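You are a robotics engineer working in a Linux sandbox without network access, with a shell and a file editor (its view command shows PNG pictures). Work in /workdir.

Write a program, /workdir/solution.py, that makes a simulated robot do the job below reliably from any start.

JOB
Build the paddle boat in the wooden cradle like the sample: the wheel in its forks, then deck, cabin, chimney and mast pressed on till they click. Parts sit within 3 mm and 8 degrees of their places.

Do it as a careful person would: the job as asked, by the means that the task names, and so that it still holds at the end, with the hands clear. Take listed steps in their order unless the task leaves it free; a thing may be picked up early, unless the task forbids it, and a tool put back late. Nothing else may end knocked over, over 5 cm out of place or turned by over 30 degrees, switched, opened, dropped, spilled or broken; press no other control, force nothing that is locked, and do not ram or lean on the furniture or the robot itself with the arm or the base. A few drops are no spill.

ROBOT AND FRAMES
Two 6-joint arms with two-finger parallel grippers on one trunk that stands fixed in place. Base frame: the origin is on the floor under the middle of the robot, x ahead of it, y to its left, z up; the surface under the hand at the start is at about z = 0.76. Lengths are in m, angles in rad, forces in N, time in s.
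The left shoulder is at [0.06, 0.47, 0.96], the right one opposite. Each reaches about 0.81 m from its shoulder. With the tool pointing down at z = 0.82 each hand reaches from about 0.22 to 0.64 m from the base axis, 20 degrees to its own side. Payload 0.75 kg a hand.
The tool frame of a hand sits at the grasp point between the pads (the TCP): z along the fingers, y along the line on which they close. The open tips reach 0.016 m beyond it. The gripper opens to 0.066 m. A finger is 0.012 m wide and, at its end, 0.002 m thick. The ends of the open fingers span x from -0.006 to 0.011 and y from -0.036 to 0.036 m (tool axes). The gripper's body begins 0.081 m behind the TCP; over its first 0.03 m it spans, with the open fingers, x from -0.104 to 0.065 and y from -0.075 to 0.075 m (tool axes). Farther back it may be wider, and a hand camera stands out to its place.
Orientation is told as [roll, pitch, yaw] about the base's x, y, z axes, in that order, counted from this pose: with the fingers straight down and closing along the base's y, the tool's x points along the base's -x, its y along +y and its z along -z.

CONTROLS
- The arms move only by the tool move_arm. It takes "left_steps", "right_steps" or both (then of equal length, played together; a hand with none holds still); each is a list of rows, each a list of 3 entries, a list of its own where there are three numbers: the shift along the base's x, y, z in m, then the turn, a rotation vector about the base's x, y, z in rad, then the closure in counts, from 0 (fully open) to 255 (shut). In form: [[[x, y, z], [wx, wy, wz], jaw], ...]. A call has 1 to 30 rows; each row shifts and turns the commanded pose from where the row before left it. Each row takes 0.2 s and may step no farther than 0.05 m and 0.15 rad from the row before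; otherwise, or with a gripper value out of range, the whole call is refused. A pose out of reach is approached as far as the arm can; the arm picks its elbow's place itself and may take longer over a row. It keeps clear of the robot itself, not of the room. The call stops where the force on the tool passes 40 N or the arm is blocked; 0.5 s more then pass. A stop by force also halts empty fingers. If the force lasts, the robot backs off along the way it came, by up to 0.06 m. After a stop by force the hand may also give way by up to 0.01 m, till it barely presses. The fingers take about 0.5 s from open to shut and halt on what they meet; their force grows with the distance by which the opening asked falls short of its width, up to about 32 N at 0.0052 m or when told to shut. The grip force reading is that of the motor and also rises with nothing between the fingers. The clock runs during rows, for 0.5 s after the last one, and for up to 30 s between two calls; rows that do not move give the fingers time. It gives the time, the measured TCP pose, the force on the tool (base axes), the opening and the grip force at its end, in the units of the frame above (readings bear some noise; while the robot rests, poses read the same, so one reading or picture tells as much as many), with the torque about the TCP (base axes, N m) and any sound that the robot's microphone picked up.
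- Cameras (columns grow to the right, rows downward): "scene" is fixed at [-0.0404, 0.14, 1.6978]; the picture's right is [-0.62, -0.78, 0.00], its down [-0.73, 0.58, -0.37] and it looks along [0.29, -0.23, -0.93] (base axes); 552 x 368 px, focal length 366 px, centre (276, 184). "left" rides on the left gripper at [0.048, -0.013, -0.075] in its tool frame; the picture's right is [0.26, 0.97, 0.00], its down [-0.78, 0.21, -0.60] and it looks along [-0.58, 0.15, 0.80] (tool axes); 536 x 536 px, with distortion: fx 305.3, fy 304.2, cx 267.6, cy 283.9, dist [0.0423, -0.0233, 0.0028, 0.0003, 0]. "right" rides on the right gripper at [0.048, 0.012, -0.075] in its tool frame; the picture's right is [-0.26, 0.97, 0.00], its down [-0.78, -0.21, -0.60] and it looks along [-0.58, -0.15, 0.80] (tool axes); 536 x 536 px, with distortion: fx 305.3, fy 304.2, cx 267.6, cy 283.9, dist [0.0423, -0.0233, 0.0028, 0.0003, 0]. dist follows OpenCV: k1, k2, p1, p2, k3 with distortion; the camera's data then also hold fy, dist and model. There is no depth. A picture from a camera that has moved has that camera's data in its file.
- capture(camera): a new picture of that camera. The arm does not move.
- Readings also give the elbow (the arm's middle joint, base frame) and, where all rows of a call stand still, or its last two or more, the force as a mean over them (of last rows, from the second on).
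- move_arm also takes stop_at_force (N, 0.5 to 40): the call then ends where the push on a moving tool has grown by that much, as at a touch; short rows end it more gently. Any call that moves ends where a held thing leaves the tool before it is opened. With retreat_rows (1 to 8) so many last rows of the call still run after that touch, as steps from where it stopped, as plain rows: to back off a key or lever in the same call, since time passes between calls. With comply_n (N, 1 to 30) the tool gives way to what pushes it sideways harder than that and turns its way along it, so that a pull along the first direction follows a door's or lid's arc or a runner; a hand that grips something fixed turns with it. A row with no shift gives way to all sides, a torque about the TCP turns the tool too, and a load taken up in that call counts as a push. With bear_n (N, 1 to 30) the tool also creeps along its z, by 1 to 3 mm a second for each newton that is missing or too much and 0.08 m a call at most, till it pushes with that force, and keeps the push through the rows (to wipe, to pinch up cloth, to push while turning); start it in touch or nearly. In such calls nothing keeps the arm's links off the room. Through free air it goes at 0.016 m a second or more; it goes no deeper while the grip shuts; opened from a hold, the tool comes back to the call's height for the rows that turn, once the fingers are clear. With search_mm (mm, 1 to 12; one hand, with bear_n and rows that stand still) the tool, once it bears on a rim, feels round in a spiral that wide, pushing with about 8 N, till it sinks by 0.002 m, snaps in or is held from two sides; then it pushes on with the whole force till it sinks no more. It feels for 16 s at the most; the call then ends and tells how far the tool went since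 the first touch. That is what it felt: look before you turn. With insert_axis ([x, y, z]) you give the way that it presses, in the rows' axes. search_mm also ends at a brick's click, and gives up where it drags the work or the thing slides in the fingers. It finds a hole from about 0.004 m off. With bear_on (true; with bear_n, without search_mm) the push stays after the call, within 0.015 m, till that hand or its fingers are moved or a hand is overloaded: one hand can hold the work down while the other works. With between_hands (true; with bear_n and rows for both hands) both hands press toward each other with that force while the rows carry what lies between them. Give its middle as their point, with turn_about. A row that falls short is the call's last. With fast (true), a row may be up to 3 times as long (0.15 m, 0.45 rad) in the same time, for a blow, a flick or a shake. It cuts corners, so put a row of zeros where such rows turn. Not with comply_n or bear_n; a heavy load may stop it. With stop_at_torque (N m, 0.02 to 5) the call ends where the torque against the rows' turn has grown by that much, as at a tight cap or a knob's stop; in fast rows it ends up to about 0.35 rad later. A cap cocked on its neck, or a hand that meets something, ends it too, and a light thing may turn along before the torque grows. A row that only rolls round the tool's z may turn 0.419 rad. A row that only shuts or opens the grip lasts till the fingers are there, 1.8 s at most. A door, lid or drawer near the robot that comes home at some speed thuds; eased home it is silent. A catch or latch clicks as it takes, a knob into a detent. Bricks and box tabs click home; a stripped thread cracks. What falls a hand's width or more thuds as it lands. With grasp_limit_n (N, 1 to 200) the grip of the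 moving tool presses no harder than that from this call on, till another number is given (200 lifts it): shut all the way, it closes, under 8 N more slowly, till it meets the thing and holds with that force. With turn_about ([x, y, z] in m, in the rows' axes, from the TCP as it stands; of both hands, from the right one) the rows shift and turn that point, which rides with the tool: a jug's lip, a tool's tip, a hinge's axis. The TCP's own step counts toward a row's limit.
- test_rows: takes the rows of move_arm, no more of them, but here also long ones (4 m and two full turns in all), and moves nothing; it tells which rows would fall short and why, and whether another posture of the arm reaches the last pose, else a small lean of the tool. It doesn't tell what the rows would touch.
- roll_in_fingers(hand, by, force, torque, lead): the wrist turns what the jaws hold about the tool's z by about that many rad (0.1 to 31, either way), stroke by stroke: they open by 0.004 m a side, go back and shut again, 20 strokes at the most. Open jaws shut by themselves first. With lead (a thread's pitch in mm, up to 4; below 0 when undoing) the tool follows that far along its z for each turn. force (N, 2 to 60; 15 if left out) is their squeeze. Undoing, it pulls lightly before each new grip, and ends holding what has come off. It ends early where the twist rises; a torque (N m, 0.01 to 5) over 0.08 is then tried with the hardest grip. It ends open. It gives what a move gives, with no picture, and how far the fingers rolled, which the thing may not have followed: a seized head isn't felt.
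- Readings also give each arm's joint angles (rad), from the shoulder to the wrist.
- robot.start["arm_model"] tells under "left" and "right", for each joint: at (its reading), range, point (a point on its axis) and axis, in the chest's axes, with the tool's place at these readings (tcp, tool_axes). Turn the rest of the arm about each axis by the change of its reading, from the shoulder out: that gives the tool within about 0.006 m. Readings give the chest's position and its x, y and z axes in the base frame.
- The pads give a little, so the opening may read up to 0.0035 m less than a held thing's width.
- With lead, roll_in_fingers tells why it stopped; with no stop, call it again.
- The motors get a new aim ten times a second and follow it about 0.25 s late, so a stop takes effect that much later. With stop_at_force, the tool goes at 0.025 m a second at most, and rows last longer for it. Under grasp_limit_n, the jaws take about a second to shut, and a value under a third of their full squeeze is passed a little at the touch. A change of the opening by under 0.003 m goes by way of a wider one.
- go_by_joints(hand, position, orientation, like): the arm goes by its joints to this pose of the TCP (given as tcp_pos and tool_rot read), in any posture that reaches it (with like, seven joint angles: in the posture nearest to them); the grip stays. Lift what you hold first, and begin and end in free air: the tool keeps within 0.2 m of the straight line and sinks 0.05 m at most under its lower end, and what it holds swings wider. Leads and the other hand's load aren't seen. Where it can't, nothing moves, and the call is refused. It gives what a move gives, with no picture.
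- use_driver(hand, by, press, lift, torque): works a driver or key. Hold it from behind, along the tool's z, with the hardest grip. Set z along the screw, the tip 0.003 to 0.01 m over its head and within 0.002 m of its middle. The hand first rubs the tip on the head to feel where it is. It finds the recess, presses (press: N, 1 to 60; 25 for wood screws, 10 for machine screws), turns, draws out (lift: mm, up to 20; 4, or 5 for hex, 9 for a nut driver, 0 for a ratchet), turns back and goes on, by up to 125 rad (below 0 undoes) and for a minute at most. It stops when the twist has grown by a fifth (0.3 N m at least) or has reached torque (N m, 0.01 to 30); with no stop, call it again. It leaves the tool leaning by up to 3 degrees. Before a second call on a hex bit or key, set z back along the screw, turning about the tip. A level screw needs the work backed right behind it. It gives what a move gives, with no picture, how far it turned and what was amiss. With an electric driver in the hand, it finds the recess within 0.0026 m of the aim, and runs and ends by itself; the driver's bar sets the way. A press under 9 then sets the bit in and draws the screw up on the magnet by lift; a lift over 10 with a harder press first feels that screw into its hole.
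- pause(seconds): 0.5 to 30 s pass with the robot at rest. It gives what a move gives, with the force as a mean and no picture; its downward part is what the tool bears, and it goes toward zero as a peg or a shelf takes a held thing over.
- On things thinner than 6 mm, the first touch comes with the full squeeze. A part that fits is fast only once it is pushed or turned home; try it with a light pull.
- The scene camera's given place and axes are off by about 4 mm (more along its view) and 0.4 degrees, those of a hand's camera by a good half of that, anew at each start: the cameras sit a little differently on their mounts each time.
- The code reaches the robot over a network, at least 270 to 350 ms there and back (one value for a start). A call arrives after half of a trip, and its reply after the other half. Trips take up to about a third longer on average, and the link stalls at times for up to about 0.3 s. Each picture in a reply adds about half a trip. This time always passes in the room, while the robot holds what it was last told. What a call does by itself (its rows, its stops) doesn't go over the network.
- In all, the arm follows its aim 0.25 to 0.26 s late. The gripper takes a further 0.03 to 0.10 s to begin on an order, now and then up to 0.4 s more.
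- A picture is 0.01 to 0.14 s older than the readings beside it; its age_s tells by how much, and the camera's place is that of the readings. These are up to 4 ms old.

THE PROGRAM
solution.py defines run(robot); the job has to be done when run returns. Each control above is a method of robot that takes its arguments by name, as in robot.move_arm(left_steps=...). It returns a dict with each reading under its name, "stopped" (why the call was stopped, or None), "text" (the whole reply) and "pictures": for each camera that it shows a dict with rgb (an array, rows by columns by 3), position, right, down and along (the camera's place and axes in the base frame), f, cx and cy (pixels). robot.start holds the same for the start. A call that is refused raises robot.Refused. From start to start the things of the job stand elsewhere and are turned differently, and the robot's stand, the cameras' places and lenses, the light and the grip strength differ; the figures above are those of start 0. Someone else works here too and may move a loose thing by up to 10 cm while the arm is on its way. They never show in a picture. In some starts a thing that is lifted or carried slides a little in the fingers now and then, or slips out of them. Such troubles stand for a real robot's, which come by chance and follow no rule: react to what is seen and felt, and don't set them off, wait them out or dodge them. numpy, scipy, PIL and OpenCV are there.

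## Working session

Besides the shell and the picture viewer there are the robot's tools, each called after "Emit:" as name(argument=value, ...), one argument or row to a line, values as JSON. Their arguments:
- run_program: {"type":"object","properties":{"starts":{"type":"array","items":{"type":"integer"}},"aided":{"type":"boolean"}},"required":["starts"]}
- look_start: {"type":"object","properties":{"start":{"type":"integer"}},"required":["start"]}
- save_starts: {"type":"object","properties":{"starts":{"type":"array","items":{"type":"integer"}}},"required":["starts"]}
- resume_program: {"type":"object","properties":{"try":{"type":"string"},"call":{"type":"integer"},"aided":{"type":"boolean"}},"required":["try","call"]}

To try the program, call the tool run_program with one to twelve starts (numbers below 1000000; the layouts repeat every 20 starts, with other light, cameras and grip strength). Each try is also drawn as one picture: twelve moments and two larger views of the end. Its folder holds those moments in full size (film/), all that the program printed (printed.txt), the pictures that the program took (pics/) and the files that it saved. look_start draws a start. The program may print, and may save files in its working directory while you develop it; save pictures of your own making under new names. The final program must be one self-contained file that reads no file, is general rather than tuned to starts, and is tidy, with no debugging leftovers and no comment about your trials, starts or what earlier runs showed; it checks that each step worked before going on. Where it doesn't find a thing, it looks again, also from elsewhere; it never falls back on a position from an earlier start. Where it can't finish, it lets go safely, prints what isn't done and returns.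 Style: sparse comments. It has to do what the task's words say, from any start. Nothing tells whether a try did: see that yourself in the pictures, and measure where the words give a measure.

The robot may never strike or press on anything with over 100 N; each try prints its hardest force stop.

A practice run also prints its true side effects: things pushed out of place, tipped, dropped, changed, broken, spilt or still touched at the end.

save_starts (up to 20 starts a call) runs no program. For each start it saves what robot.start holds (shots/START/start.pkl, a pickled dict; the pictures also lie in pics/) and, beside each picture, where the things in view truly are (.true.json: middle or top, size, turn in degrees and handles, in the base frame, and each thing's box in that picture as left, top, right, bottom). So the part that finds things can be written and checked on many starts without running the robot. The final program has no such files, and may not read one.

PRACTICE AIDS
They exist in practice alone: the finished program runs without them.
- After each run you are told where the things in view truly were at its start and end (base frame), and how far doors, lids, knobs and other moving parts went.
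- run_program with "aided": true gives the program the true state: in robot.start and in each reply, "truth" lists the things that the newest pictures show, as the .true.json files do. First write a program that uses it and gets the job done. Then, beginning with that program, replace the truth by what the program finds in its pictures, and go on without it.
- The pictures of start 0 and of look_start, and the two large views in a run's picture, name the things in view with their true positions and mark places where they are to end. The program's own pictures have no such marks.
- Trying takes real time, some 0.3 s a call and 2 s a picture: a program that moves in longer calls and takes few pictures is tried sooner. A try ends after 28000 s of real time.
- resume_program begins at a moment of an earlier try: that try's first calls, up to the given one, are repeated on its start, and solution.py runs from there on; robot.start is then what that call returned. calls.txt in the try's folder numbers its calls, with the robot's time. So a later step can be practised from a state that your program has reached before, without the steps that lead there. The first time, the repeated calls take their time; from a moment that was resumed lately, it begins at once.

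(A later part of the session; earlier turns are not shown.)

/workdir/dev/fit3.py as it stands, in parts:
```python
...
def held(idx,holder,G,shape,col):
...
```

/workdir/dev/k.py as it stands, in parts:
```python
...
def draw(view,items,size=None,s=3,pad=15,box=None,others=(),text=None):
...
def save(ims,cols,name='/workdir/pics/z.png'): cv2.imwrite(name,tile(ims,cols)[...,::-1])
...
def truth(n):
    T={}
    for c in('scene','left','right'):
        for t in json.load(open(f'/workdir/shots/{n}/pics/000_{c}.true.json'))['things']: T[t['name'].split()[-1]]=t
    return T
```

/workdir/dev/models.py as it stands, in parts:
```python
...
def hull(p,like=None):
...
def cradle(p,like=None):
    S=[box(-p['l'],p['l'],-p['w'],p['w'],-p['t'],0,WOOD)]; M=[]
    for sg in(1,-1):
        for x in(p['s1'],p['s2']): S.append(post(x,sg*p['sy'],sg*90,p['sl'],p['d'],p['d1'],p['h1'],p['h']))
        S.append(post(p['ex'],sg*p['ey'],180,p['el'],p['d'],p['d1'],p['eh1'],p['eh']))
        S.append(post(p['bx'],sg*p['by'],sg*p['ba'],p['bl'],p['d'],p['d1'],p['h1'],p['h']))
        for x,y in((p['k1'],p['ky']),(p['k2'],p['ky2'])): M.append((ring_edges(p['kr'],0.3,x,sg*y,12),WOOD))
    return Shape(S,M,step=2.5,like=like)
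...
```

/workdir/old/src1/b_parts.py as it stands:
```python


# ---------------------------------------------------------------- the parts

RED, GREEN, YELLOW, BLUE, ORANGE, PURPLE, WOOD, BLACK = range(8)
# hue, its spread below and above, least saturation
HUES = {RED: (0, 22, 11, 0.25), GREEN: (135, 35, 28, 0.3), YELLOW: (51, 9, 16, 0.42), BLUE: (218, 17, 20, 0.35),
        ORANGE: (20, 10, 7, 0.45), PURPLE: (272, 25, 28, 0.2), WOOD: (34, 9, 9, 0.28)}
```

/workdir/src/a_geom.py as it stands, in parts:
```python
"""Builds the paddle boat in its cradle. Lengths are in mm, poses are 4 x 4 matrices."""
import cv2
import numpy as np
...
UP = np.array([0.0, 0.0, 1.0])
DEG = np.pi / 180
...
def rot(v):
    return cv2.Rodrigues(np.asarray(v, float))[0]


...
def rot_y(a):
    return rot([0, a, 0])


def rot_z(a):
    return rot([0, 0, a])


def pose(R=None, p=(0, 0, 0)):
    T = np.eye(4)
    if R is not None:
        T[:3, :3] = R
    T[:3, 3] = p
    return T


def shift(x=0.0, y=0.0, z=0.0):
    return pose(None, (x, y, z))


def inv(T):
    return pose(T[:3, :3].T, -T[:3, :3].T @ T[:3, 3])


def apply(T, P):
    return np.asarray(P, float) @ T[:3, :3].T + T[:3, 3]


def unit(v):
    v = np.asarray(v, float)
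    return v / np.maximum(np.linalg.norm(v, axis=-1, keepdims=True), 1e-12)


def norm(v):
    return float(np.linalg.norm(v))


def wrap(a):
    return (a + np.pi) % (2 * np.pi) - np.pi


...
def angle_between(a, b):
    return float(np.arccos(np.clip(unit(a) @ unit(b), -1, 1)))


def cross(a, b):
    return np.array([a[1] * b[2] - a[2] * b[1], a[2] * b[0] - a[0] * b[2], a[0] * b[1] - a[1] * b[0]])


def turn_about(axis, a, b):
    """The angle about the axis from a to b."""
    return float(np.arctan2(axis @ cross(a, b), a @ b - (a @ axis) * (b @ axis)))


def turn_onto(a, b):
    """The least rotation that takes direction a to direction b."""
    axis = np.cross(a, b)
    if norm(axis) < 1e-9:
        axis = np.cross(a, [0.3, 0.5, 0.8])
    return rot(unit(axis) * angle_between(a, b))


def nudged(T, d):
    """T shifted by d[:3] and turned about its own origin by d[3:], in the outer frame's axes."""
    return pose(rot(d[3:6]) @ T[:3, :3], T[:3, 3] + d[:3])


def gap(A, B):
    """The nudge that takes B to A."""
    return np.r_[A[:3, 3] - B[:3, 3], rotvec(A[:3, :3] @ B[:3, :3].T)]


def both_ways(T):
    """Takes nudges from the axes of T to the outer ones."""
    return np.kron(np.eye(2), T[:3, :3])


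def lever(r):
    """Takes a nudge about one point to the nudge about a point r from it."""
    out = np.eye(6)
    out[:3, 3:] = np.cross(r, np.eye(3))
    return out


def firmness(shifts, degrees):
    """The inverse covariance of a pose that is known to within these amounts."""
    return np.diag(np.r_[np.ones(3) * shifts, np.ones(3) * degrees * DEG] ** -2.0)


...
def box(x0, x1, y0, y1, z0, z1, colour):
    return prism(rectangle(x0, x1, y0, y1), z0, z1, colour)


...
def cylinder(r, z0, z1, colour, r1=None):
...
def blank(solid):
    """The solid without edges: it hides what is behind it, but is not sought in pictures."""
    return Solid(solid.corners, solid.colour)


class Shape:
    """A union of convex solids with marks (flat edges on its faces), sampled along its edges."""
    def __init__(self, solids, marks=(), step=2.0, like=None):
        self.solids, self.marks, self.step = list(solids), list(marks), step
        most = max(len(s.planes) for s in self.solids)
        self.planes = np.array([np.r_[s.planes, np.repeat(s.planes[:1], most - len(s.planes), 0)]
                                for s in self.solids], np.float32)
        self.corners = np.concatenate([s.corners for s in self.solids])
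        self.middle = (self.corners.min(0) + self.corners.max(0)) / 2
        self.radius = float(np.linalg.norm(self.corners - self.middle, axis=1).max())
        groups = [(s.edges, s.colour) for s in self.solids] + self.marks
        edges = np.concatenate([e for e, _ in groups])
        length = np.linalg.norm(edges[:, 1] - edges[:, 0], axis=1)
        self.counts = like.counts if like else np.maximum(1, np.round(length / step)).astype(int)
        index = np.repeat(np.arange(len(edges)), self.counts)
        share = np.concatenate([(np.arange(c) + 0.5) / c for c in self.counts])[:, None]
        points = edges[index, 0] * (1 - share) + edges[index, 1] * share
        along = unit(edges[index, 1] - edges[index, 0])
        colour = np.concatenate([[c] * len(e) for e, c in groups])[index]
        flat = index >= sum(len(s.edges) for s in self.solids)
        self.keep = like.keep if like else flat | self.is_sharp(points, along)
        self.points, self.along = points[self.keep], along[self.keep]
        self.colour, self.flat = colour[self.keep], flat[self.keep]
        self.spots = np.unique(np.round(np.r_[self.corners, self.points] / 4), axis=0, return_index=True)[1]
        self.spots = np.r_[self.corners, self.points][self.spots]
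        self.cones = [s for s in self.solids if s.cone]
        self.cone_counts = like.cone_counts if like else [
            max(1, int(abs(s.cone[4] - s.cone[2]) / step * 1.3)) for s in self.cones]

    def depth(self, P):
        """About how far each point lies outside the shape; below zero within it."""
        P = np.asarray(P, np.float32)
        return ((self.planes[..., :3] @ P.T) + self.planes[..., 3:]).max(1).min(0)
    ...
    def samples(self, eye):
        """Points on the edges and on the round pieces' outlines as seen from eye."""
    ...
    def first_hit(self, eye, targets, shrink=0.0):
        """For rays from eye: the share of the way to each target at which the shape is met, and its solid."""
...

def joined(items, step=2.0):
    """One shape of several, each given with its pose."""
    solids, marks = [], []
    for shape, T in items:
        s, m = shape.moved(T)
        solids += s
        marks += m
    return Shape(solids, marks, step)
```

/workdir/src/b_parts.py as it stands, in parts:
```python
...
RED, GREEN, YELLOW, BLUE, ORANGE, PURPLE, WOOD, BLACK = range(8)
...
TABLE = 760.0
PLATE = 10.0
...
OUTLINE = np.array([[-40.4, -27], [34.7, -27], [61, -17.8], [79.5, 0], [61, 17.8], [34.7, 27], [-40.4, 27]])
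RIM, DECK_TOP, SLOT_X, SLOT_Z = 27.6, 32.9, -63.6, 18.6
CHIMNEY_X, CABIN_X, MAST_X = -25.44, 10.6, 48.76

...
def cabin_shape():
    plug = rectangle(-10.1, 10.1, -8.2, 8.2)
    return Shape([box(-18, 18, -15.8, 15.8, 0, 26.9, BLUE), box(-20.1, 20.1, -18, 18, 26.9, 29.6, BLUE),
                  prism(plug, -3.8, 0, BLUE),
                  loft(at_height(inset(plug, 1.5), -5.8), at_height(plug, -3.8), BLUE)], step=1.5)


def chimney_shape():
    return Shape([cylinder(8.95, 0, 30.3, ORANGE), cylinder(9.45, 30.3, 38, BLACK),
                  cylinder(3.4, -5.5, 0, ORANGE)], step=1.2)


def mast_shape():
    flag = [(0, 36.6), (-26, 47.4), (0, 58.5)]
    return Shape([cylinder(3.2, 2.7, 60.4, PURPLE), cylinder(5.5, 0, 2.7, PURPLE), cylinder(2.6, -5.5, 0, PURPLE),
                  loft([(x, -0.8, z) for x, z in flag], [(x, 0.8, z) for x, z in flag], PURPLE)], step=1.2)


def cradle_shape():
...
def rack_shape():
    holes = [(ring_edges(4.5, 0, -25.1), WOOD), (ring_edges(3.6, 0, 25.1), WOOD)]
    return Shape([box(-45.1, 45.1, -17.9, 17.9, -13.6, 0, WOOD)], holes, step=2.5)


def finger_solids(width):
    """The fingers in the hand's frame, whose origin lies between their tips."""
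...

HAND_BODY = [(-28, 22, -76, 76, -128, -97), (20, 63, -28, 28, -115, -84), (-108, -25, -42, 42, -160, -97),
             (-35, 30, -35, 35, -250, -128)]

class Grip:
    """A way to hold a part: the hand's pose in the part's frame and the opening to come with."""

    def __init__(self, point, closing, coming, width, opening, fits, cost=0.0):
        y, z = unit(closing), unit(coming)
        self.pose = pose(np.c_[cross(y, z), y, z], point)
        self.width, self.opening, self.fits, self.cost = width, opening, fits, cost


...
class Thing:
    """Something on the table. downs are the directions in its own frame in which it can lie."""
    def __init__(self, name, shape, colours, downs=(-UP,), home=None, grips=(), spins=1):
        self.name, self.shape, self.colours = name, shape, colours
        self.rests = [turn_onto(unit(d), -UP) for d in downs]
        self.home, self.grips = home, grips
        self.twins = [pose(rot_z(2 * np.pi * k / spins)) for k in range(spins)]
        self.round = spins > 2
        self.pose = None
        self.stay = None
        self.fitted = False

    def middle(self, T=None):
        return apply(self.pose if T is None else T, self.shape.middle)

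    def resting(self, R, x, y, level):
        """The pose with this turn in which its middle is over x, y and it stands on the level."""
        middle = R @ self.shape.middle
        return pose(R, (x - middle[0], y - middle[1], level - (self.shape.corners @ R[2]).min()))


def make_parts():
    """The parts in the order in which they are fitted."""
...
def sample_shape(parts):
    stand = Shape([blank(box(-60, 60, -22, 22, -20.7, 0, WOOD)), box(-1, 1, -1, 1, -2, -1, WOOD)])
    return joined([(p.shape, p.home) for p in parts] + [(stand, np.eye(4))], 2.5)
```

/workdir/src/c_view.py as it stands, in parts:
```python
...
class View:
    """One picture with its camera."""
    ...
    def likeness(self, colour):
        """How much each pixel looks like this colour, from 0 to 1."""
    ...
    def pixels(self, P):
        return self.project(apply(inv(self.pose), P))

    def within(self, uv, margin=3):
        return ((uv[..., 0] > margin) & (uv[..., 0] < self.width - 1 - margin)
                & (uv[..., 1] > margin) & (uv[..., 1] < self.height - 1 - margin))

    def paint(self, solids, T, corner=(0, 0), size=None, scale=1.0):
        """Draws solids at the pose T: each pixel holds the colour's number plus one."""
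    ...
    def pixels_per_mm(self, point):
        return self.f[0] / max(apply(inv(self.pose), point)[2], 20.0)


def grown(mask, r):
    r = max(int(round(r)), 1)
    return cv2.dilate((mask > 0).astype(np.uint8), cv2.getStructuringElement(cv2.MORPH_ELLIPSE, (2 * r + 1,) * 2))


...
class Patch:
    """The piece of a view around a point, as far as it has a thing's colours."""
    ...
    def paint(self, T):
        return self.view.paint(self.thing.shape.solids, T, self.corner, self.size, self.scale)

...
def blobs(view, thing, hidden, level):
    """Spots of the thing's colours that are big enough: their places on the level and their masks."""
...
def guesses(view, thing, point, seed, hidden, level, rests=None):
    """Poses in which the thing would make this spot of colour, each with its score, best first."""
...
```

```bash
cd /workdir; python - <<'E'
s=open('src/b_parts.py').read()
s=s.replace("RIM, DECK_TOP, SLOT_X, SLOT_Z = 27.6, 32.9, -63.6, 18.6","RIM, DECK_TOP, SLOT_X, SLOT_Z = 27.8, 33.2, -63.6, 18.7")
s=s.replace("-25.44, 10.6, 48.76","-25.5, 10.65, 48.8")
s=s.replace("cylinder(8.95, 0, 30.3, ORANGE), cylinder(9.45, 30.3, 38, BLACK)","cylinder(8.75, 0, 30.3, ORANGE), cylinder(9.3, 30.3, 38.3, BLACK)")
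s=s.replace("box(-20.1, 20.1, -18, 18, 26.9, 29.6, BLUE)","box(-20, 20, -18, 18, 26.9, 29.5, BLUE)")
s=s.replace("""    stand = Shape([blank(box(-60, 60, -22, 22, -20.7, 0, WOOD)), box(-1, 1, -1, 1, -2, -1, WOOD)])
""","""    stand = Shape([box(-70.7, 70.7, -27.6, 27.6, -20.5, 0, WOOD)])
""")
s=s.replace("(-26, 47.4), (0, 58.5)","(-26.2, 47.6), (0, 58.6)")
open('src/b_parts.py','w').write(s)
E
cat > src/d_arm.py <<'E'


# ---------------------------------------------------------------- the arms

JOINTS = [0, 1, 3, 4, 5, 6]
DOWNWARD = np.diag([-1.0, 1.0, -1.0])
TIPS = shift(3.2, 0, 16.3)
# A joint comes to rest short of its command by its play, and gives way to the arm's weight.
PLAY = np.array([0.0035, 0.019, 0.009, 0.0033, 0.0035, 0.004])
SAG = np.array([0.0, 0.015, 0.003, 0.18, 0.3, 0.0])
LIFT = np.array([0.0, -1.0, 0.0, 0.0, 1.0, 0.0])


class Trouble(Exception):
    """A step did not work; the job goes on from what is then seen."""


class Link:
    """The robot, with its latest readings."""

    def __init__(self, robot):
        self.robot, self.reading = robot, robot.start

    def call(self, control, **arguments):
        try:
            self.reading = getattr(self.robot, control)(**arguments)
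        except self.robot.Refused as why:
            raise Trouble(f"the robot refused a move: {why}")
        return self.reading

    def picture(self, camera):
        return self.robot.capture(camera=camera)["pictures"][camera]


def attitude(yaw, lean=0.0):
    """The hand's turn: pointing down, leant away from its camera, then turned about the vertical."""
    return rot_z(yaw) @ rot_y(-lean) @ DOWNWARD


class Arm:
    def __init__(self, link, side):
        self.link, self.side = link, side
        start = link.robot.start
        model = start["arm_model"][side]
        chest = pose(np.array(start["chest axes"]).T, 1000 * np.array(start["chest position"]))
        self.at = np.array(model["at"])[JOINTS]
        self.limits = np.array(model["range"])[JOINTS] + [0.12, -0.12]
        self.limits[2, 0], self.limits[4, 0] = 0.3, 0.3
        self.points = apply(chest, 1000 * np.array(model["point"])[JOINTS])
        self.axes = unit(np.array(model["axis"])[JOINTS] @ chest[:3, :3].T)
        u, _, vt = np.linalg.svd(np.array(model["tool_axes"]).T)
        self.tcp = chest @ pose(u @ vt, 1000 * np.array(model["tcp"]))
        self.shoulder = self.points[1]
        self.wrist = apply(inv(self.tcp), self.points[4])
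        self.offsets, self.tool = np.zeros(6), TIPS
        self.mount = inv(self.tcp @ TIPS) @ View(start["pictures"][side]).pose
        self.sign = np.sign(self.shoulder[1])
        self.aim, self.jaw = self.q, 0
        self.held, self.grip = None, None

    @property
    def q(self):
        return np.array(self.link.reading[self.side + "_joint angles"])[JOINTS]

    @property
    def width(self):
        return 1000 * self.link.reading[self.side + "_gripper_width"]

    def chain(self, q):
        """The TCP's pose and the joints' axes and places at these angles."""
        R, p = np.eye(3), np.zeros(3)
        axes, points = np.zeros((6, 3)), np.zeros((6, 3))
        for k in range(6):
            axes[k], points[k] = R @ self.axes[k], R @ self.points[k] + p
            R = R @ rot(self.axes[k] * (q[k] - self.at[k]))
            p = points[k] - R @ self.points[k]
        return pose(R, p) @ self.tcp, axes, points

    def hand(self, q=None):
        """Where the fingertips truly are at these readings."""
        return self.chain((self.q if q is None else q) + self.offsets)[0] @ self.tool

    def jacobian(self, q, point):
        _, axes, points = self.chain(q + self.offsets)
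        return np.c_[np.cross(axes, point - points), axes].T

    def solve(self, H):
        """The readings at which the hand is at H, with the elbow up, or None."""
        T = H @ inv(self.tool)
        a, d = self.axes, np.zeros(6)
        upper, fore = self.points[2] - self.shoulder, self.points[4] - self.points[2]
        goal = apply(T, self.wrist) - self.shoulder
        bend = (goal @ goal - upper @ upper - fore @ fore) / (2 * norm(upper) * norm(fore))
        if abs(bend) > 1:
            return None
        d[0] = turn_about(a[0], upper + fore, goal)
        d[2] = np.arccos(bend) - turn_about(a[2], upper, fore)
        R1, R3 = rot(a[0] * d[0]), rot(a[2] * d[2])
        d[1] = turn_about(a[1], upper + R3 @ fore, R1.T @ goal)
        M = (R1 @ rot(a[1] * d[1]) @ R3).T @ T[:3, :3] @ self.tcp[:3, :3].T
        d[4] = np.arccos(np.clip(a[3] @ M @ a[5], -1, 1)) - turn_about(a[4], a[3], a[5])
        R5 = rot(a[4] * d[4])
        d[3] = turn_about(a[3], R5 @ a[5], M @ a[5])
        d[5] = turn_about(a[5], a[4], (rot(a[3] * d[3]) @ R5).T @ M @ a[4])
        q = wrap(self.at + d - self.offsets)
        return q if self.allows(q) else None

    def allows(self, q):
        return bool(((q > self.limits[:, 0]) & (q < self.limits[:, 1])).all())

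    def strain(self, q):
        """How awkward a posture is."""
        return float((max(0, 0.9 - q[2]) / 0.45) ** 2 + (max(0, 0.7 - q[4]) / 0.35) ** 2
                     + (max(0, q[4] - 1.9) / 0.2) ** 2 + (q[3] / 2.2) ** 2 + (q[5] / 2.7) ** 6)

    def sag(self, q):
        T, axes, points = self.chain(q)
        masses = ((points[2], 2, 0.9), (points[4], 4, 0.9), (apply(T, (0, 0, -110)), 6, 1.0))
        return SAG * [sum(m * cross(p - points[k], UP) @ axes[k] for p, last, m in masses if k < last) / 1000
                      for k in range(6)]

    def send(self, aims, **options):
        """Plays commanded joint angles, one row each, and gives the replies."""
        rows, last = [], self.chain(self.aim)[0]
        for a, b in zip([self.aim] + aims, aims):
            step = gap(self.chain(b)[0], last)
            n = int(max(norm(step[:3]) / 46, norm(step[3:]) / 0.138)) + 1
            for k in range(1, n + 1):
                T = self.chain(a + (b - a) * k / n)[0]
                step, last = gap(T, last), T
                rows.append([(step[:3] / 1000).tolist(), step[3:].tolist(), self.jaw])
        replies = []
        for k in range(0, len(rows), 30):
            replies.append(self.link.call("move_arm", **{self.side + "_steps": rows[k:k + 30]}, **options))
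            if replies[-1]["stopped"]:
                self.aim = self.q
                return replies
        self.aim = aims[-1]
        return replies

    def follow(self, path, trust=1.0):
        """Moves through these readings, leading each joint by its play."""
        before, last, aims = self.q, self.q, []
        way = np.clip((self.aim - last - self.sag(last)) / PLAY, -1, 1)
        for q in path:
            way = np.clip(way + (q - last) / 0.0006, -1, 1)
            aims.append(q + self.sag(q) + PLAY * way)
            last = q
        reply = self.send(aims + aims[-1:])[-1]
        if reply["stopped"]:
            raise Trouble("the arm was stopped: " + reply["stopped"])
        lead = self.aim - self.q - self.sag(self.q)
        likely = np.where(np.abs(self.q - before) > 0.002, PLAY * way, np.clip(lead, -PLAY, PLAY))
        self.aim = self.aim + trust * (likely - lead)

    def eased(self, a, b, speed):
        """Readings from a to b along which the hand starts and ends gently; speed in mm a row."""
        steps = [gap(self.hand(a + (b - a) * (k + 1) / 4), self.hand(a + (b - a) * k / 4)) for k in range(4)]
        n = int(1.25 * 4 * max(max(norm(s[:3]) / speed, norm(s[3:]) / 0.135) for s in steps)) + 1
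        t = np.arange(1, n + 1) / n
        return [a + (b - a) * s for s in 0.5 * t + 0.5 * (3 * t * t - 2 * t ** 3)]

    def line(self, H, speed=12.0, trust=1.0):
        """Moves the hand straight to H."""
        here = self.hand()
        step = gap(H, here)
        n = int(max(norm(step[:3]) / speed, norm(step[3:]) / 0.1)) + 1
        path = [self.solve(nudged(here, step * k / n)) for k in range(1, n + 1)]
        if any(q is None for q in path):
            raise Trouble("out of reach")
        self.follow(path, trust)

    def set_jaw(self, width, **options):
        self.jaw = int(np.clip(round(255 * (1 - width / 66)), 0, 255))
        replies = self.send([self.aim], **options)
        return replies + self.send([self.aim] * 2)

    def view(self, picture=None):
        view = View(picture or self.link.picture(self.side))
        view.arm, view.q, view.opening = self, self.q, self.width
        view.pose = self.hand() @ self.mount
        view.blind = grown(view.paint(finger_solids(self.width), self.hand()), 3)
        return view

    def fit_mount(self, views):
        """Finds the camera's place on the hand from the outline of the fingers."""
        mount, firm = self.mount, firmness(2.5, 0.15)
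        for reaches in ((25, 18, 12), (8, 5, 3, 2)):
            info, pull = np.zeros((6, 6)), np.zeros(6)
            for view in views:
                bare = copy.copy(view)
                bare.pose, bare.blind = mount, np.zeros_like(view.blind)
                camera = pose(None, mount[:3, 3])
                fingers = joined([(Shape(finger_solids(view.opening)), inv(camera))], 1.5)
                fit = Fit([bare], fingers, camera, firm, reaches)
                if fit.share > 0.4:
                    info += fit.info
                    pull += fit.info @ gap(fit.pose, camera)
            d = np.linalg.solve(info + firm, pull)
            mount = nudged(mount, -d)
        self.mount = mount
E
sed -i 's/^import cv2$/import copy\n\nimport cv2/; /^from scipy.optimize/d' src/a_geom.py
cat > dev/t2.py <<'E'
from k import *
class R:
    def __init__(s,n): s.start=start(n)
rng=np.random.default_rng(0); ims=[]
for n in range(20):
    r=R(n); link=Link(r)
    for side in('left','right'):
        a=Arm(link,side); m0=a.mount; a.offsets=rng.normal(0,.03,6); E=[]
        t=time.time()
        for k in range(50):
            q=rng.uniform([-.5,-.5,.4,-2,.4,-2.8],[1.5,1,2,2,2,2.8]); s=a.solve(a.hand(q)); 
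            if s is not None: E.append(np.abs(gap(a.hand(s),a.hand(q))*[1,1,1,1e3,1e3,1e3]).max())
        t=time.time()-t; t1=time.time()
        a.fit_mount([a.view(r.start['pictures'][side])]); t1=time.time()-t1
        if n<4: print(n,side,len(E),max(E).round(2),round(t/50,4),gap(a.mount,m0)*[1,1,1,57,57,57],round(t1,2))
        v=a.view(r.start['pictures'][side])
        if n in(0,1,5): 
            im=v.raw.copy(); im[v.blind>0]=im[v.blind>0]//2+np.uint8([0,60,0]); ims.append(im[136:,:][::2,::2])
L=pickle.load(open('/workdir/runs/005_start2/log.pkl','rb')); r=R(2); link=Link(r)
for side,idx in(('left',(13,15,17)),('right',(21,22,23))):
    link.reading=r.start; a=Arm(link,side); a.fit_mount([a.view(r.start['pictures'][side])])
    for i in idx:
        link.reading=L[i]['r']; v=a.view(L[i]['pic']); im=v.raw.copy(); im[v.blind>0]=im[v.blind>0]//2+np.uint8([0,60,0]); ims.append(im[136:,:][::2,::2])
save(ims,4)
E
cd dev; python t2.py
```

```text
0 left 50 0.12 0.0005 [-0.1  1.1 -2.1 -0.1 -0.2 -0.1] 0.08
0 right 50 0.18 0.0008 [-1.5  0.5  2.9 -0.  -0.1 -0.1] 0.08
1 left 49 0.06 0.0005 [ 2.6 -0.5  1.7 -0.1  0.1  0. ] 0.05
1 right 49 0.1 0.0005 [ 1.8  1.5 -3.8 -0.1 -0.   0.1] 0.05
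2 left 49 0.1 0.0005 [ 3.2  0.3 -2.4 -0.1  0.1  0. ] 0.06
2 right 50 0.08 0.0005 [-1.3  0.2  0.9  0.1 -0.   0. ] 0.05
3 left 48 0.05 0.0005 [ 2.1 -3.  -1.8 -0.2  0.1  0.2] 0.05
3 right 49 0.19 0.0005 [ 1.6  0.2 -2.6 -0.1 -0.   0.2] 0.06
```

View /workdir/pics/z.png

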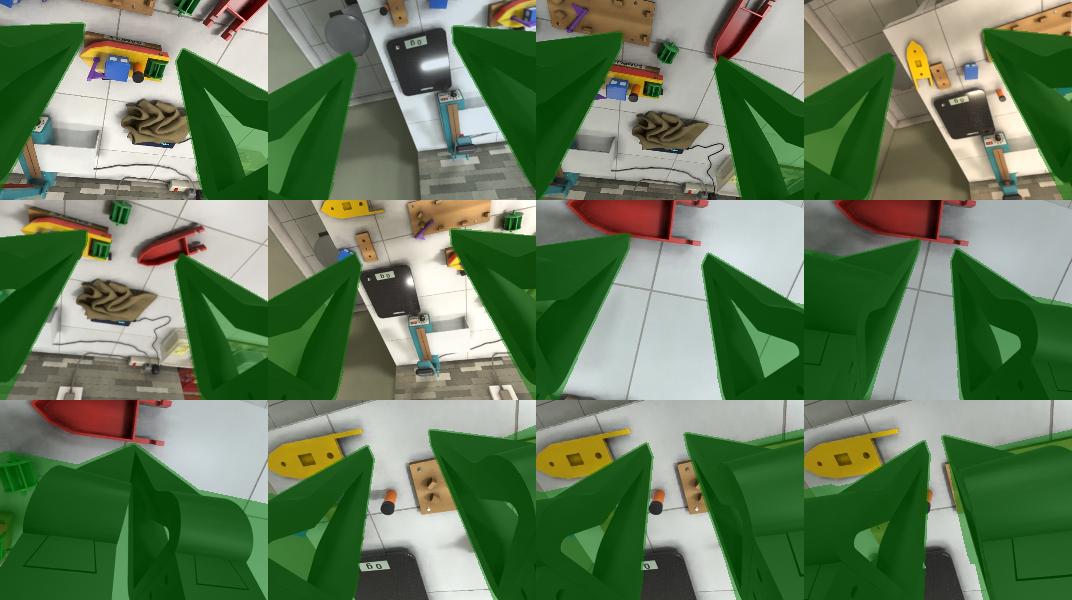

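```bash
cd /workdir; python - <<'E'
s=open('src/a_geom.py').read()
a=s.index("        self.spots = np.unique"); b=s.index("        self.cones = [s")
s=s[:a]+s[b:]
s=s.replace('''for s in self.cones]

    def depth''','''for s in self.cones]
        spots = np.concatenate([self.corners] + [self.samples(eye)[0] for eye in 1000 * np.eye(3)])
        self.spots = spots[np.unique(np.round(spots / 4), axis=0, return_index=True)[1]]

    def depth''')
s=s.replace('''def joined(items''','''def distance(a, A, b, B):
    """About how far apart two shapes are at these poses; below zero where they overlap."""
    rough = norm(apply(A, a.middle) - apply(B, b.middle)) - a.radius - b.radius
    if rough > 30:
        return rough
    least, T = 30.0, inv(B) @ A
    for first, second, T in ((a, b, T), (b, a, inv(T))):
        P = apply(T, first.spots)
        P = P[((P > second.low - least) & (P < second.high + least)).all(1)]
        if len(P):
            least = min(least, max(float(second.depth(P).min()), 0.0))
    return least


def joined(items''')
s=s.replace("below zero where they overlap.","zero where they overlap, and rough from 30 on.")
s=s.replace("        self.middle = (self.corners.min(0) + self.corners.max(0)) / 2\n","        self.low, self.high = self.corners.min(0), self.corners.max(0)\n        self.middle = (self.low + self.high) / 2\n")
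s=s.replace("import copy\n","import copy\nimport functools\nimport itertools\n")
open('src/a_geom.py','w').write(s)
s=open('src/b_parts.py').read()
a=s.index("HAND_BODY"); b=s.index("class Grip")
s=s[:a]+'''@functools.cache
def hand_shape(width):
    """The fingers, their rail, the camera, the motor and the wrist."""
    body = [(-28, 22, -76, 76, -128, -97), (20, 63, -28, 28, -115, -84), (-108, -25, -42, 42, -160, -97),
            (-35, 30, -35, 35, -250, -128)]
    return Shape(finger_solids(width) + [box(*sides, BLACK) for sides in body], step=5)


'''+s[b:]
s=s.replace("        self.stay = None\n        self.fitted = False\n","        self.stay = None\n        self.in_place = False\n")
open('src/b_parts.py','w').write(s)
E
cat > src/e_world.py <<'E'


# ---------------------------------------------------------------- what is where

WORK_AREA = np.array([[170.0, -470], [700, 600]])
OFFSETS = np.diag((np.array([2.0, 1.0, 1.0, 3.5, 2.0, 3.0]) * DEG) ** -2)
CAMERA_NOISE = np.linalg.inv(firmness(0.25, 0.08))


class Stay:
    """A spell in which a thing keeps still, with what the hands' cameras saw of it."""

    def __init__(self, T, firm):
        self.pose, self.anchor, self.firm, self.sights = T, T, firm, []


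class World:
    def __init__(self, link, arms):
        self.link, self.arms = link, arms
        self.parts = make_parts()
        self.hull, self.wheel, self.deck, self.cabin, self.chimney, self.mast = self.parts
        self.cradle = Thing("cradle", cradle_shape(), [WOOD])
        self.rack = Thing("rack", rack_shape(), [WOOD], spins=2)
        self.sample = Thing("sample", sample_shape(self.parts), [p.colours[0] for p in self.parts])
        self.things = [self.sample, self.cradle, self.rack] + self.parts
        self.stays = []
        self.overview = None

    def placed(self, but=()):
        return [t for t in self.things if t.pose is not None and t not in but]

    def home(self, part):
        return (self.cradle if part is self.hull or not self.hull.in_place else self.hull).pose @ part.home

    # -------- calibration

    def begin_stay(self, thing, T):
        """Notes that the thing now keeps still at about T; if it lies flat, its height and tilt are known."""
        firm = firmness(30, 20)
        for R, level in itertools.product(thing.rests, (TABLE, TABLE + PLATE)):
            flat = thing.resting(turn_onto(T[:3, :3] @ R[2], UP) @ T[:3, :3], *thing.middle(T)[:2], level)
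            off = gap(flat, T)
            if np.abs(R[2]).max() > 0.9999 and abs(off[2]) < 2 and norm(off[3:]) < 3 * DEG:
                T, firm = flat, firmness((30, 30, 0.6), (0.3, 0.3, 20))
                break
        thing.pose, thing.stay = T, Stay(T, firm)
        self.stays.append(thing.stay)

    def note(self, thing, view, fit):
        axes = both_ways(view.pose)
        seen = inv(view.pose) @ fit.pose
        spread = np.linalg.inv(0.4 * axes.T @ fit.info @ axes + firmness(50, 30))
        noise = lever(seen[:3, 3]) @ CAMERA_NOISE @ lever(seen[:3, 3]).T
        if thing.round:
            spread[3:, 3:] += np.outer(seen[:3, 2], seen[:3, 2])
        thing.stay.sights.append((view.arm, view.q, seen, np.linalg.inv(spread + noise)))

    def adjust(self, rounds=3):
        """Finds the joints' offsets and the things' poses that agree best with all that was seen."""
        self.stays = [s for s in self.stays if s.sights]
        for turn in range(rounds):
            n = 24 + 6 * len(self.stays)
            H, g = np.zeros((n, n)), np.zeros(n)

            def add(index, J, weight, r):
                H[np.ix_(index, index)] += J.T @ weight @ J
                g[index] += J.T @ weight @ r

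            for k, arm in enumerate(self.arms):
                J = arm.jacobian(arm.at, arm.tcp[:3, 3])[:3] / 10
                add(12 * k + np.arange(6), np.eye(6), OFFSETS + J.T @ J, arm.offsets)
                add(12 * k + np.arange(6, 12), np.eye(6), firmness(0.7, 0.15), gap(inv(TIPS) @ arm.tool, np.eye(4)))
            for k, stay in enumerate(self.stays):
                own = 24 + 6 * k + np.arange(6)
                add(own, np.eye(6), stay.firm, gap(stay.pose, stay.anchor))
                for arm, q, seen, weight in stay.sights:
                    hand = arm.hand(q)
                    T, axes = hand @ arm.mount @ seen, both_ways(hand @ arm.mount)
                    r, weight = gap(T, stay.pose), axes @ weight @ axes.T
                    J = np.c_[arm.jacobian(q, T[:3, 3]), lever(T[:3, 3] - hand[:3, 3]) @ both_ways(hand), -np.eye(6)]
                    doubt = 1 + (r @ weight @ r / 25 if turn >= rounds - 3 else 0)
                    add(np.r_[12 * self.arms.index(arm) + np.arange(12), own], J, weight / doubt, r)
            d = -np.linalg.solve(H, g)
            for k, arm in enumerate(self.arms):
                arm.offsets = arm.offsets + d[12 * k:12 * k + 6]
                arm.tool = arm.tool @ nudged(np.eye(4), d[12 * k + 6:12 * k + 12])
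            for k, stay in enumerate(self.stays):
                stay.pose = nudged(stay.pose, d[24 + 6 * k:30 + 6 * k])
        for thing in self.things:
            if thing.stay:
                thing.pose = thing.stay.pose

    # -------- seeing

    def in_front(self, thing):
        """The shapes that may hide a thing, with their poses."""
        others = [(t.shape, t.pose) for t in self.placed([thing]) if t.stay or t.in_place or t is self.sample]
        return others + [(a.held.shape, a.hand() @ a.grip) for a in self.arms if a.held not in (None, thing)]

    def hidden(self, view, thing):
        """The pixels that tell nothing about a thing: fingers, arms, and other things of its colours."""
        own = sum(view.likeness(c) for c in thing.colours) > 0.5
        out = (view.blind > 0) | (view.likeness(BLACK) > 0.5)
        for other in self.placed([thing]):
            labels = view.paint(other.shape.solids, other.pose)
            margin = (4 if other.stay else 8) * view.pixels_per_mm(other.middle())
            out |= grown(np.isin(labels, np.add(thing.colours, 1)), min(margin, 25)) > 0
            if other is self.sample or other.in_place:
                out |= (labels > 0) & ~own
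        return out

    def candidates(self, view, thing, near=None, within=60.0):
        """Scored poses for the thing in one view, best first."""
        hidden, out = self.hidden(view, thing), []
        for point, seed in blobs(view, thing, hidden, TABLE + 10):
            if not ((point[:2] > WORK_AREA[0]) & (point[:2] < WORK_AREA[1])).all():
                continue
            if near is None or norm(point[:2] - near[:2]) < within:
                levels = [TABLE]
                if self.cradle.pose is not None and thing in self.parts:
                    local = apply(inv(self.cradle.pose), point)
                    levels += [TABLE + PLATE] * bool(abs(local[0]) < 110 and abs(local[1]) < 55)
                for level in levels:
                    out += guesses(view, thing, point, seed, hidden, level, 1 if near is None else None)
        return sorted(out, key=lambda t: -t[0])

    def locate_roughly(self, thing, views):
        found = [c for view in views for c in self.candidates(view, thing)[:1]]
        score, T = max(found, key=lambda t: t[0], default=(0, None))
        thing.pose, thing.stay = T if score > (0.25 if thing in self.parts else 0.4) else None, None
        return thing.pose is not None

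    def agreement(self, view, thing, T):
        """How well the thing at T covers its colour in the view, and the share of it that is in sight."""
        if apply(inv(view.pose), thing.middle(T))[2] < 30 or not view.within(view.pixels(thing.middle(T)), -60):
            return 0.0, 0.0
        return Patch(view, thing, thing.middle(T), self.hidden(view, thing)).overlap(T)

    def identify(self, thing, views, within=60.0):
        """Finds how the thing lies from close views of where it is thought to be."""
        near = thing.middle()
        starts = [T for view in views for _, T in self.candidates(view, thing, near, within)[:7]]
        others, best, tried = self.in_front(thing), None, []
        for T in starts:
            if any(self.alike(thing, T, S, 3, 10) for S in tried):
                continue
            tried.append(T)
            fit = Fit(views, thing.shape, T, firmness(5, 12 if thing is self.mast else 5), (10, 7, 5, 3, 2), others)
            cover = [self.agreement(view, thing, fit.pose) for view in views]
            overlap = sum(a * b for a, b in cover) / max(sum(b for _, b in cover), 0.3)
            score = fit.share + overlap + 0.3 * fit.inner
            if fit.count > 20 and fit.share > 0.5 and overlap > 0.5 and (best is None or score > best[0]):
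                best = score, fit.pose
        if best is None:
            return False
        self.begin_stay(thing, best[1])
        for view in views:
            self.refit(thing, view, adjust=False)
        self.adjust()
        return bool(thing.stay.sights)

    @staticmethod
    def alike(thing, A, B, mm, degrees):
        if thing.round:
            ends = angle_between(A[:3, 2], B[:3, 2])
            turn = min(ends, np.pi - ends) if thing.name == "wheel" else ends
        else:
            turn = min(norm(gap(A @ S, B)[3:]) for S in thing.twins)
        return norm(thing.middle(A) - thing.middle(B)) < mm and turn < degrees * DEG

    def refit(self, thing, view, adjust=True, reaches=(6, 4, 3, 2)):
        """Measures a still thing anew. Gives its pose as this view shows it, or None if it is not there."""
        others = self.in_front(thing)
        fit = Fit([view], thing.shape, thing.pose, firmness(3, 3), reaches, others)
        if fit.count < 14 or fit.share < 0.55:
            return None
        self.note(thing, view, fit)
        if adjust:
            self.adjust(2)
        return fit.pose

    # -------- room

    def room(self, shape, T, but=()):
        """The gap between a shape at T and the things on the table."""
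        return min([distance(shape, T, t.shape, t.pose) for t in self.placed(but)], default=30.0)

    def gaps(self, arm, H, opening, but=()):
        """The gaps from the hand at H, with what it holds, to the things and the other hand, and to the table."""
        shapes = [(hand_shape(round(opening)), H)] + ([(arm.held.shape, H @ arm.grip)] if arm.held else [])
        other = self.other(arm)
        theirs = [(hand_shape(round(other.width)), other.hand())]
        theirs += [(other.held.shape, other.hand() @ other.grip)] if other.held else []
        least = min(min([self.room(s, T, but)] + [distance(s, T, *o) for o in theirs]) for s, T in shapes)
        return least, min(apply(T, s.corners)[:, 2].min() for s, T in shapes) - TABLE

    def other(self, arm):
        return self.arms[1 - self.arms.index(arm)]

    def route(self, arm, goal, opening):
        """Readings through which the arm gets to the goal with room to spare, as low as it can."""
        def spare(q):
            things, table = self.gaps(arm, arm.hand(q), opening)
            return min(things, table - 18)

        start = arm.q
        ends = [(arm.hand(q)[:3, 3], spare(q) - 1.5) for q in (start, goal)]

        def clear(a, b):
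            step = gap(arm.hand(a), arm.hand(b))
            n = int(norm(step[:3]) / 18 + norm(step[3:]) / 0.15) + 2
            for k in sorted(range(1, n + 1), key=lambda k: abs(k - n / 2)):
                q = a + (b - a) * k / n
                tip = arm.hand(q)[:3, 3]
                if spare(q) < min([17] + [least + 0.25 * norm(tip - p) for p, least in ends]):
                    return False
            return True

        lifts = (0, 0.06, 0.12, 0.2, 0.3, 0.42)
        ups = [[q + k * LIFT for k in lifts if k == 0 or arm.allows(q + k * LIFT)] for q in (start, goal)]
        for a, b in sorted(itertools.product(*ups), key=lambda ab: -ab[0][1] - ab[1][1]):
            legs = [(start, a), (a, b), (b, goal)]
            if clear(a, b) and all(clear(*leg) for leg in legs[::2] if norm(leg[0] - leg[1]) > 1e-6):
                return [leg for leg in legs if norm(leg[0] - leg[1]) > 1e-6]
        return None

    def travel(self, arm, H, opening=None):
        goal = arm.solve(H)
        legs = None if goal is None else self.route(arm, goal, max(arm.width, opening or 0))
        if legs is None:
            raise Trouble("there is no free way for the hand")
        if opening is not None:
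            arm.jaw = jaw_counts(opening)
        arm.follow([q for a, b in legs for q in arm.eased(a, b, 30 if arm.held else 40)] or [goal])

    def park(self, arm):
        H = pose(attitude(-0.5 * arm.sign), (300, 400 * arm.sign, TABLE + 230))
        if norm(arm.hand()[:3, 3] - H[:3, 3]) > 40:
            self.travel(arm, H, None if arm.held else 66)

    def viewpoint(self, arm, point, reach, before=(), but=(), spread=False):
        """A pose from which the hand's camera sees the point well, unlike the poses before."""
        ray = arm.mount[:3, :3] @ unit([0, -0.46, 1])
        facing = np.arctan2(*(point - arm.shoulder)[1::-1])
        found = []
        for turn, lean, far in itertools.product(range(-120, 121, 30), range(-30, 46, 15), (1, 1.25)):
            R = attitude(facing + turn * DEG, lean * DEG)
            H = pose(R, point - R @ (arm.mount[:3, 3] + ray * reach * far))
            q = arm.solve(H)
            if q is None or apply(H, (0, 0, -216))[2] < TABLE + 165:
                continue
            cost = 0.5 * arm.strain(q) + 0.15 * norm(q - arm.q) + 2 * (far - 1) + 0.3 * (1 + (R @ ray)[2]) / 0.2
            for B in before:
                cost += 3 * max(0, 1 - angle_between(R @ ray, B[:3, :3] @ ray) / (42 * DEG))
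                cost += spread * 2 * max(0, 1 - norm(gap(H, B)[3:]) / (75 * DEG))
            found.append((cost, H))
        for _, H in sorted(found, key=lambda t: t[0]):
            eye = (H @ arm.mount)[:3, 3]
            blocked = any(t.shape.first_hit(apply(inv(t.pose), eye), apply(inv(t.pose), [point]), -8)[0][0] < 0.9
                          for t in self.placed(but) if t is self.sample or t.in_place)
            things, table = self.gaps(arm, H, 66)
            if not blocked and things > 22 and table > 45:
                return H
        return None

    def views_of(self, arm, point, reach, count, but=(), spread=False, before=()):
        self.park(self.other(arm))
        poses, views = list(before), []
        for _ in range(count):
            H = self.viewpoint(arm, point, reach, poses, but, spread)
            if H is not None:
                self.travel(arm, H, 66)
                poses.append(H)
                views.append(arm.view())
        return views

    def nearest_arm(self, point):
        return min(self.arms, key=lambda a: norm(point - a.shoulder) + 1000 * (a.held is not None))
E
python - <<'E'
s=open('/workdir/src/d_arm.py').read()
s=s.replace("self.jaw = int(np.clip(round(255 * (1 - width / 66)), 0, 255))","self.jaw = jaw_counts(width)")
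s=s.replace("def attitude(",'''def jaw_counts(width):
    return int(np.clip(round(255 * (1 - width / 66)), 0, 255))


def attitude(''')
open('/workdir/src/d_arm.py','w').write(s)
E
cat > dev/t3.py <<'E'
from k import *
class R:
    def __init__(s,n): s.start=start(n)
ims=[]
for n in range(20):
    r=R(n); link=Link(r); arms=[Arm(link,s) for s in('left','right')]; W=World(link,arms); v=View(r.start['pictures']['scene']); T=truth(n); out=[]; t=time.time()
    for th in W.things:
        c=W.candidates(v,th); W.locate_roughly(th,[v])
        key=dict(sample='boat').get(th.name,th.name)
        p=np.array(T[key]['centre'])*1000 if key in T else np.array(T['boat']['centre'])*1000-dict(cradle=[124,64,0],rack=[79,302,0]).get(key,[0,0,0])
        out.append(f"{th.name[:2]} "+('none' if not c else f"{c[0][0]:.2f} d{norm((th.middle(c[0][1])-p)[:2]):.0f}"))
    print(n,' | '.join(out),f'{time.time()-t:.1f}s')
    ims.append(draw(v,[(t.shape,t.pose) for t in W.placed()],size=370,text=str(n)))
save(ims,4)
E
cd dev; python t3.py
```

```text
0 sa 0.53 d6 | cr 0.93 d11 | ra 0.89 d7 | hu 0.93 d1 | wh 0.75 d4 | de 0.85 d7 | ca 0.78 d6 | ch 0.63 d10 | ma 0.70 d10 4.2s
1 sa 0.66 d8 | cr 0.88 d6 | ra 0.93 d7 | hu 0.90 d7 | wh 0.86 d8 | de 0.91 d10 | ca 0.88 d9 | ch 0.25 d91 | ma 0.69 d7 4.3s
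2 sa 0.58 d6 | cr 0.93 d9 | ra 0.88 d5 | hu 0.93 d7 | wh 0.79 d4 | de 0.94 d3 | ca 0.84 d5 | ch 0.52 d3 | ma 0.78 d3 4.6s
3 sa 0.62 d5 | cr 0.93 d2 | ra 0.92 d4 | hu 0.95 d4 | wh 0.89 d3 | de 0.93 d6 | ca 0.84 d7 | ch 0.64 d129 | ma 0.61 d14 5.0s
4 sa 0.58 d12 | cr 0.76 d13 | ra 0.88 d18 | hu 0.92 d13 | wh 0.75 d14 | de 0.87 d15 | ca 0.82 d13 | ch 0.56 d19 | ma 0.50 d12 3.7s
5 sa 0.64 d1 | cr 0.90 d5 | ra 0.92 d6 | hu 0.89 d1 | wh 0.85 d6 | de 0.88 d2 | ca 0.87 d2 | ch none | ma 0.51 d34 3.6s
6 sa 0.69 d13 | cr 0.94 d21 | ra 0.92 d21 | hu 0.93 d12 | wh 0.83 d14 | de 0.89 d19 | ca 0.90 d16 | ch none | ma 0.78 d18 3.7s
7 sa 0.59 d3 | cr 0.93 d3 | ra 0.93 d2 | hu 0.93 d5 | wh 0.79 d7 | de 0.90 d1 | ca 0.88 d1 | ch 0.30 d142 | ma 0.80 d1 3.5s
8 sa 0.67 d3 | cr 0.96 d3 | ra 0.86 d6 | hu 0.87 d3 | wh 0.39 d7 | de 0.74 d1 | ca 0.88 d2 | ch none | ma 0.78 d2 3.4s
9 sa 0.54 d4 | cr 0.84 d6 | ra 0.90 d7 | hu 0.90 d3 | wh 0.74 d5 | de 0.93 d5 | ca 0.77 d5 | ch 0.28 d3 | ma 0.56 d5 4.2s
10 sa 0.56 d9 | cr 0.94 d8 | ra 0.64 d315 | hu 0.92 d10 | wh 0.79 d14 | de 0.88 d11 | ca 0.89 d11 | ch 0.13 d193 | ma 0.71 d12 4.3s
11 sa 0.72 d3 | cr 0.94 d5 | ra 0.92 d4 | hu 0.93 d4 | wh 0.79 d3 | de 0.89 d3 | ca 0.92 d4 | ch 0.31 d5 | ma 0.73 d3 4.3s
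12 sa 0.57 d2 | cr 0.95 d3 | ra 0.92 d3 | hu 0.92 d0 | wh 0.81 d7 | de 0.90 d4 | ca 0.86 d4 | ch 0.49 d194 | ma 0.74 d1 4.1s
13 sa 0.51 d24 | cr 0.95 d20 | ra 0.76 d22 | hu 0.91 d23 | wh 0.73 d22 | de 0.89 d22 | ca 0.84 d23 | ch 0.16 d230 | ma 0.78 d24 3.5s
14 sa 0.75 d8 | cr 0.95 d10 | ra 0.93 d7 | hu 0.95 d10 | wh 0.83 d8 | de 0.89 d6 | ca 0.91 d7 | ch none | ma 0.69 d10 3.8s
15 sa 0.49 d12 | cr 0.94 d8 | ra 0.88 d10 | hu 0.94 d9 | wh 0.78 d11 | de 0.92 d13 | ca 0.70 d14 | ch 0.64 d15 | ma 0.71 d16 4.2s
16 sa 0.69 d5 | cr 0.93 d3 | ra 0.87 d4 | hu 0.90 d6 | wh 0.77 d9 | de 0.88 d7 | ca 0.87 d7 | ch none | ma 0.73 d6 3.7s
17 sa 0.57 d11 | cr 0.94 d15 | ra 0.92 d12 | hu 0.90 d15 | wh 0.81 d21 | de 0.91 d13 | ca 0.90 d12 | ch 0.84 d129 | ma 0.65 d10 3.3s
18 sa 0.55 d10 | cr 0.86 d14 | ra 0.90 d15 | hu 0.94 d10 | wh 0.78 d10 | de 0.92 d11 | ca 0.79 d12 | ch 0.59 d9 | ma 0.66 d7 5.5s
19 sa 0.69 d7 | cr 0.89 d5 | ra 0.92 d8 | hu 0.93 d6 | wh 0.83 d6 | de 0.93 d8 | ca 0.89 d9 | ch 0.44 d9 | ma 0.71 d8 4.4s
```

```bash
cd /workdir/dev; cat > t4.py <<'E'
from k import *
ims=[]
for n in range(20):
    s=start(n); v=View(s['pictures']['scene']); T=truth(n); p=np.array(T['chimney']['centre'])*1000; u=v.pixels(p).round().astype(int)
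    c=lambda im: cv2.resize(im[u[1]-22:u[1]+22,u[0]-22:u[0]+22],None,fx=3.3,fy=3.3,interpolation=cv2.INTER_NEAREST)
    m=(np.dstack([v.likeness(ORANGE),v.likeness(WOOD),v.likeness(BLACK)])*255).astype(np.uint8)
    ims+=[c(v.raw),c(m)]
save(ims,10)
E
python t4.py
```

```text
(no output)
```

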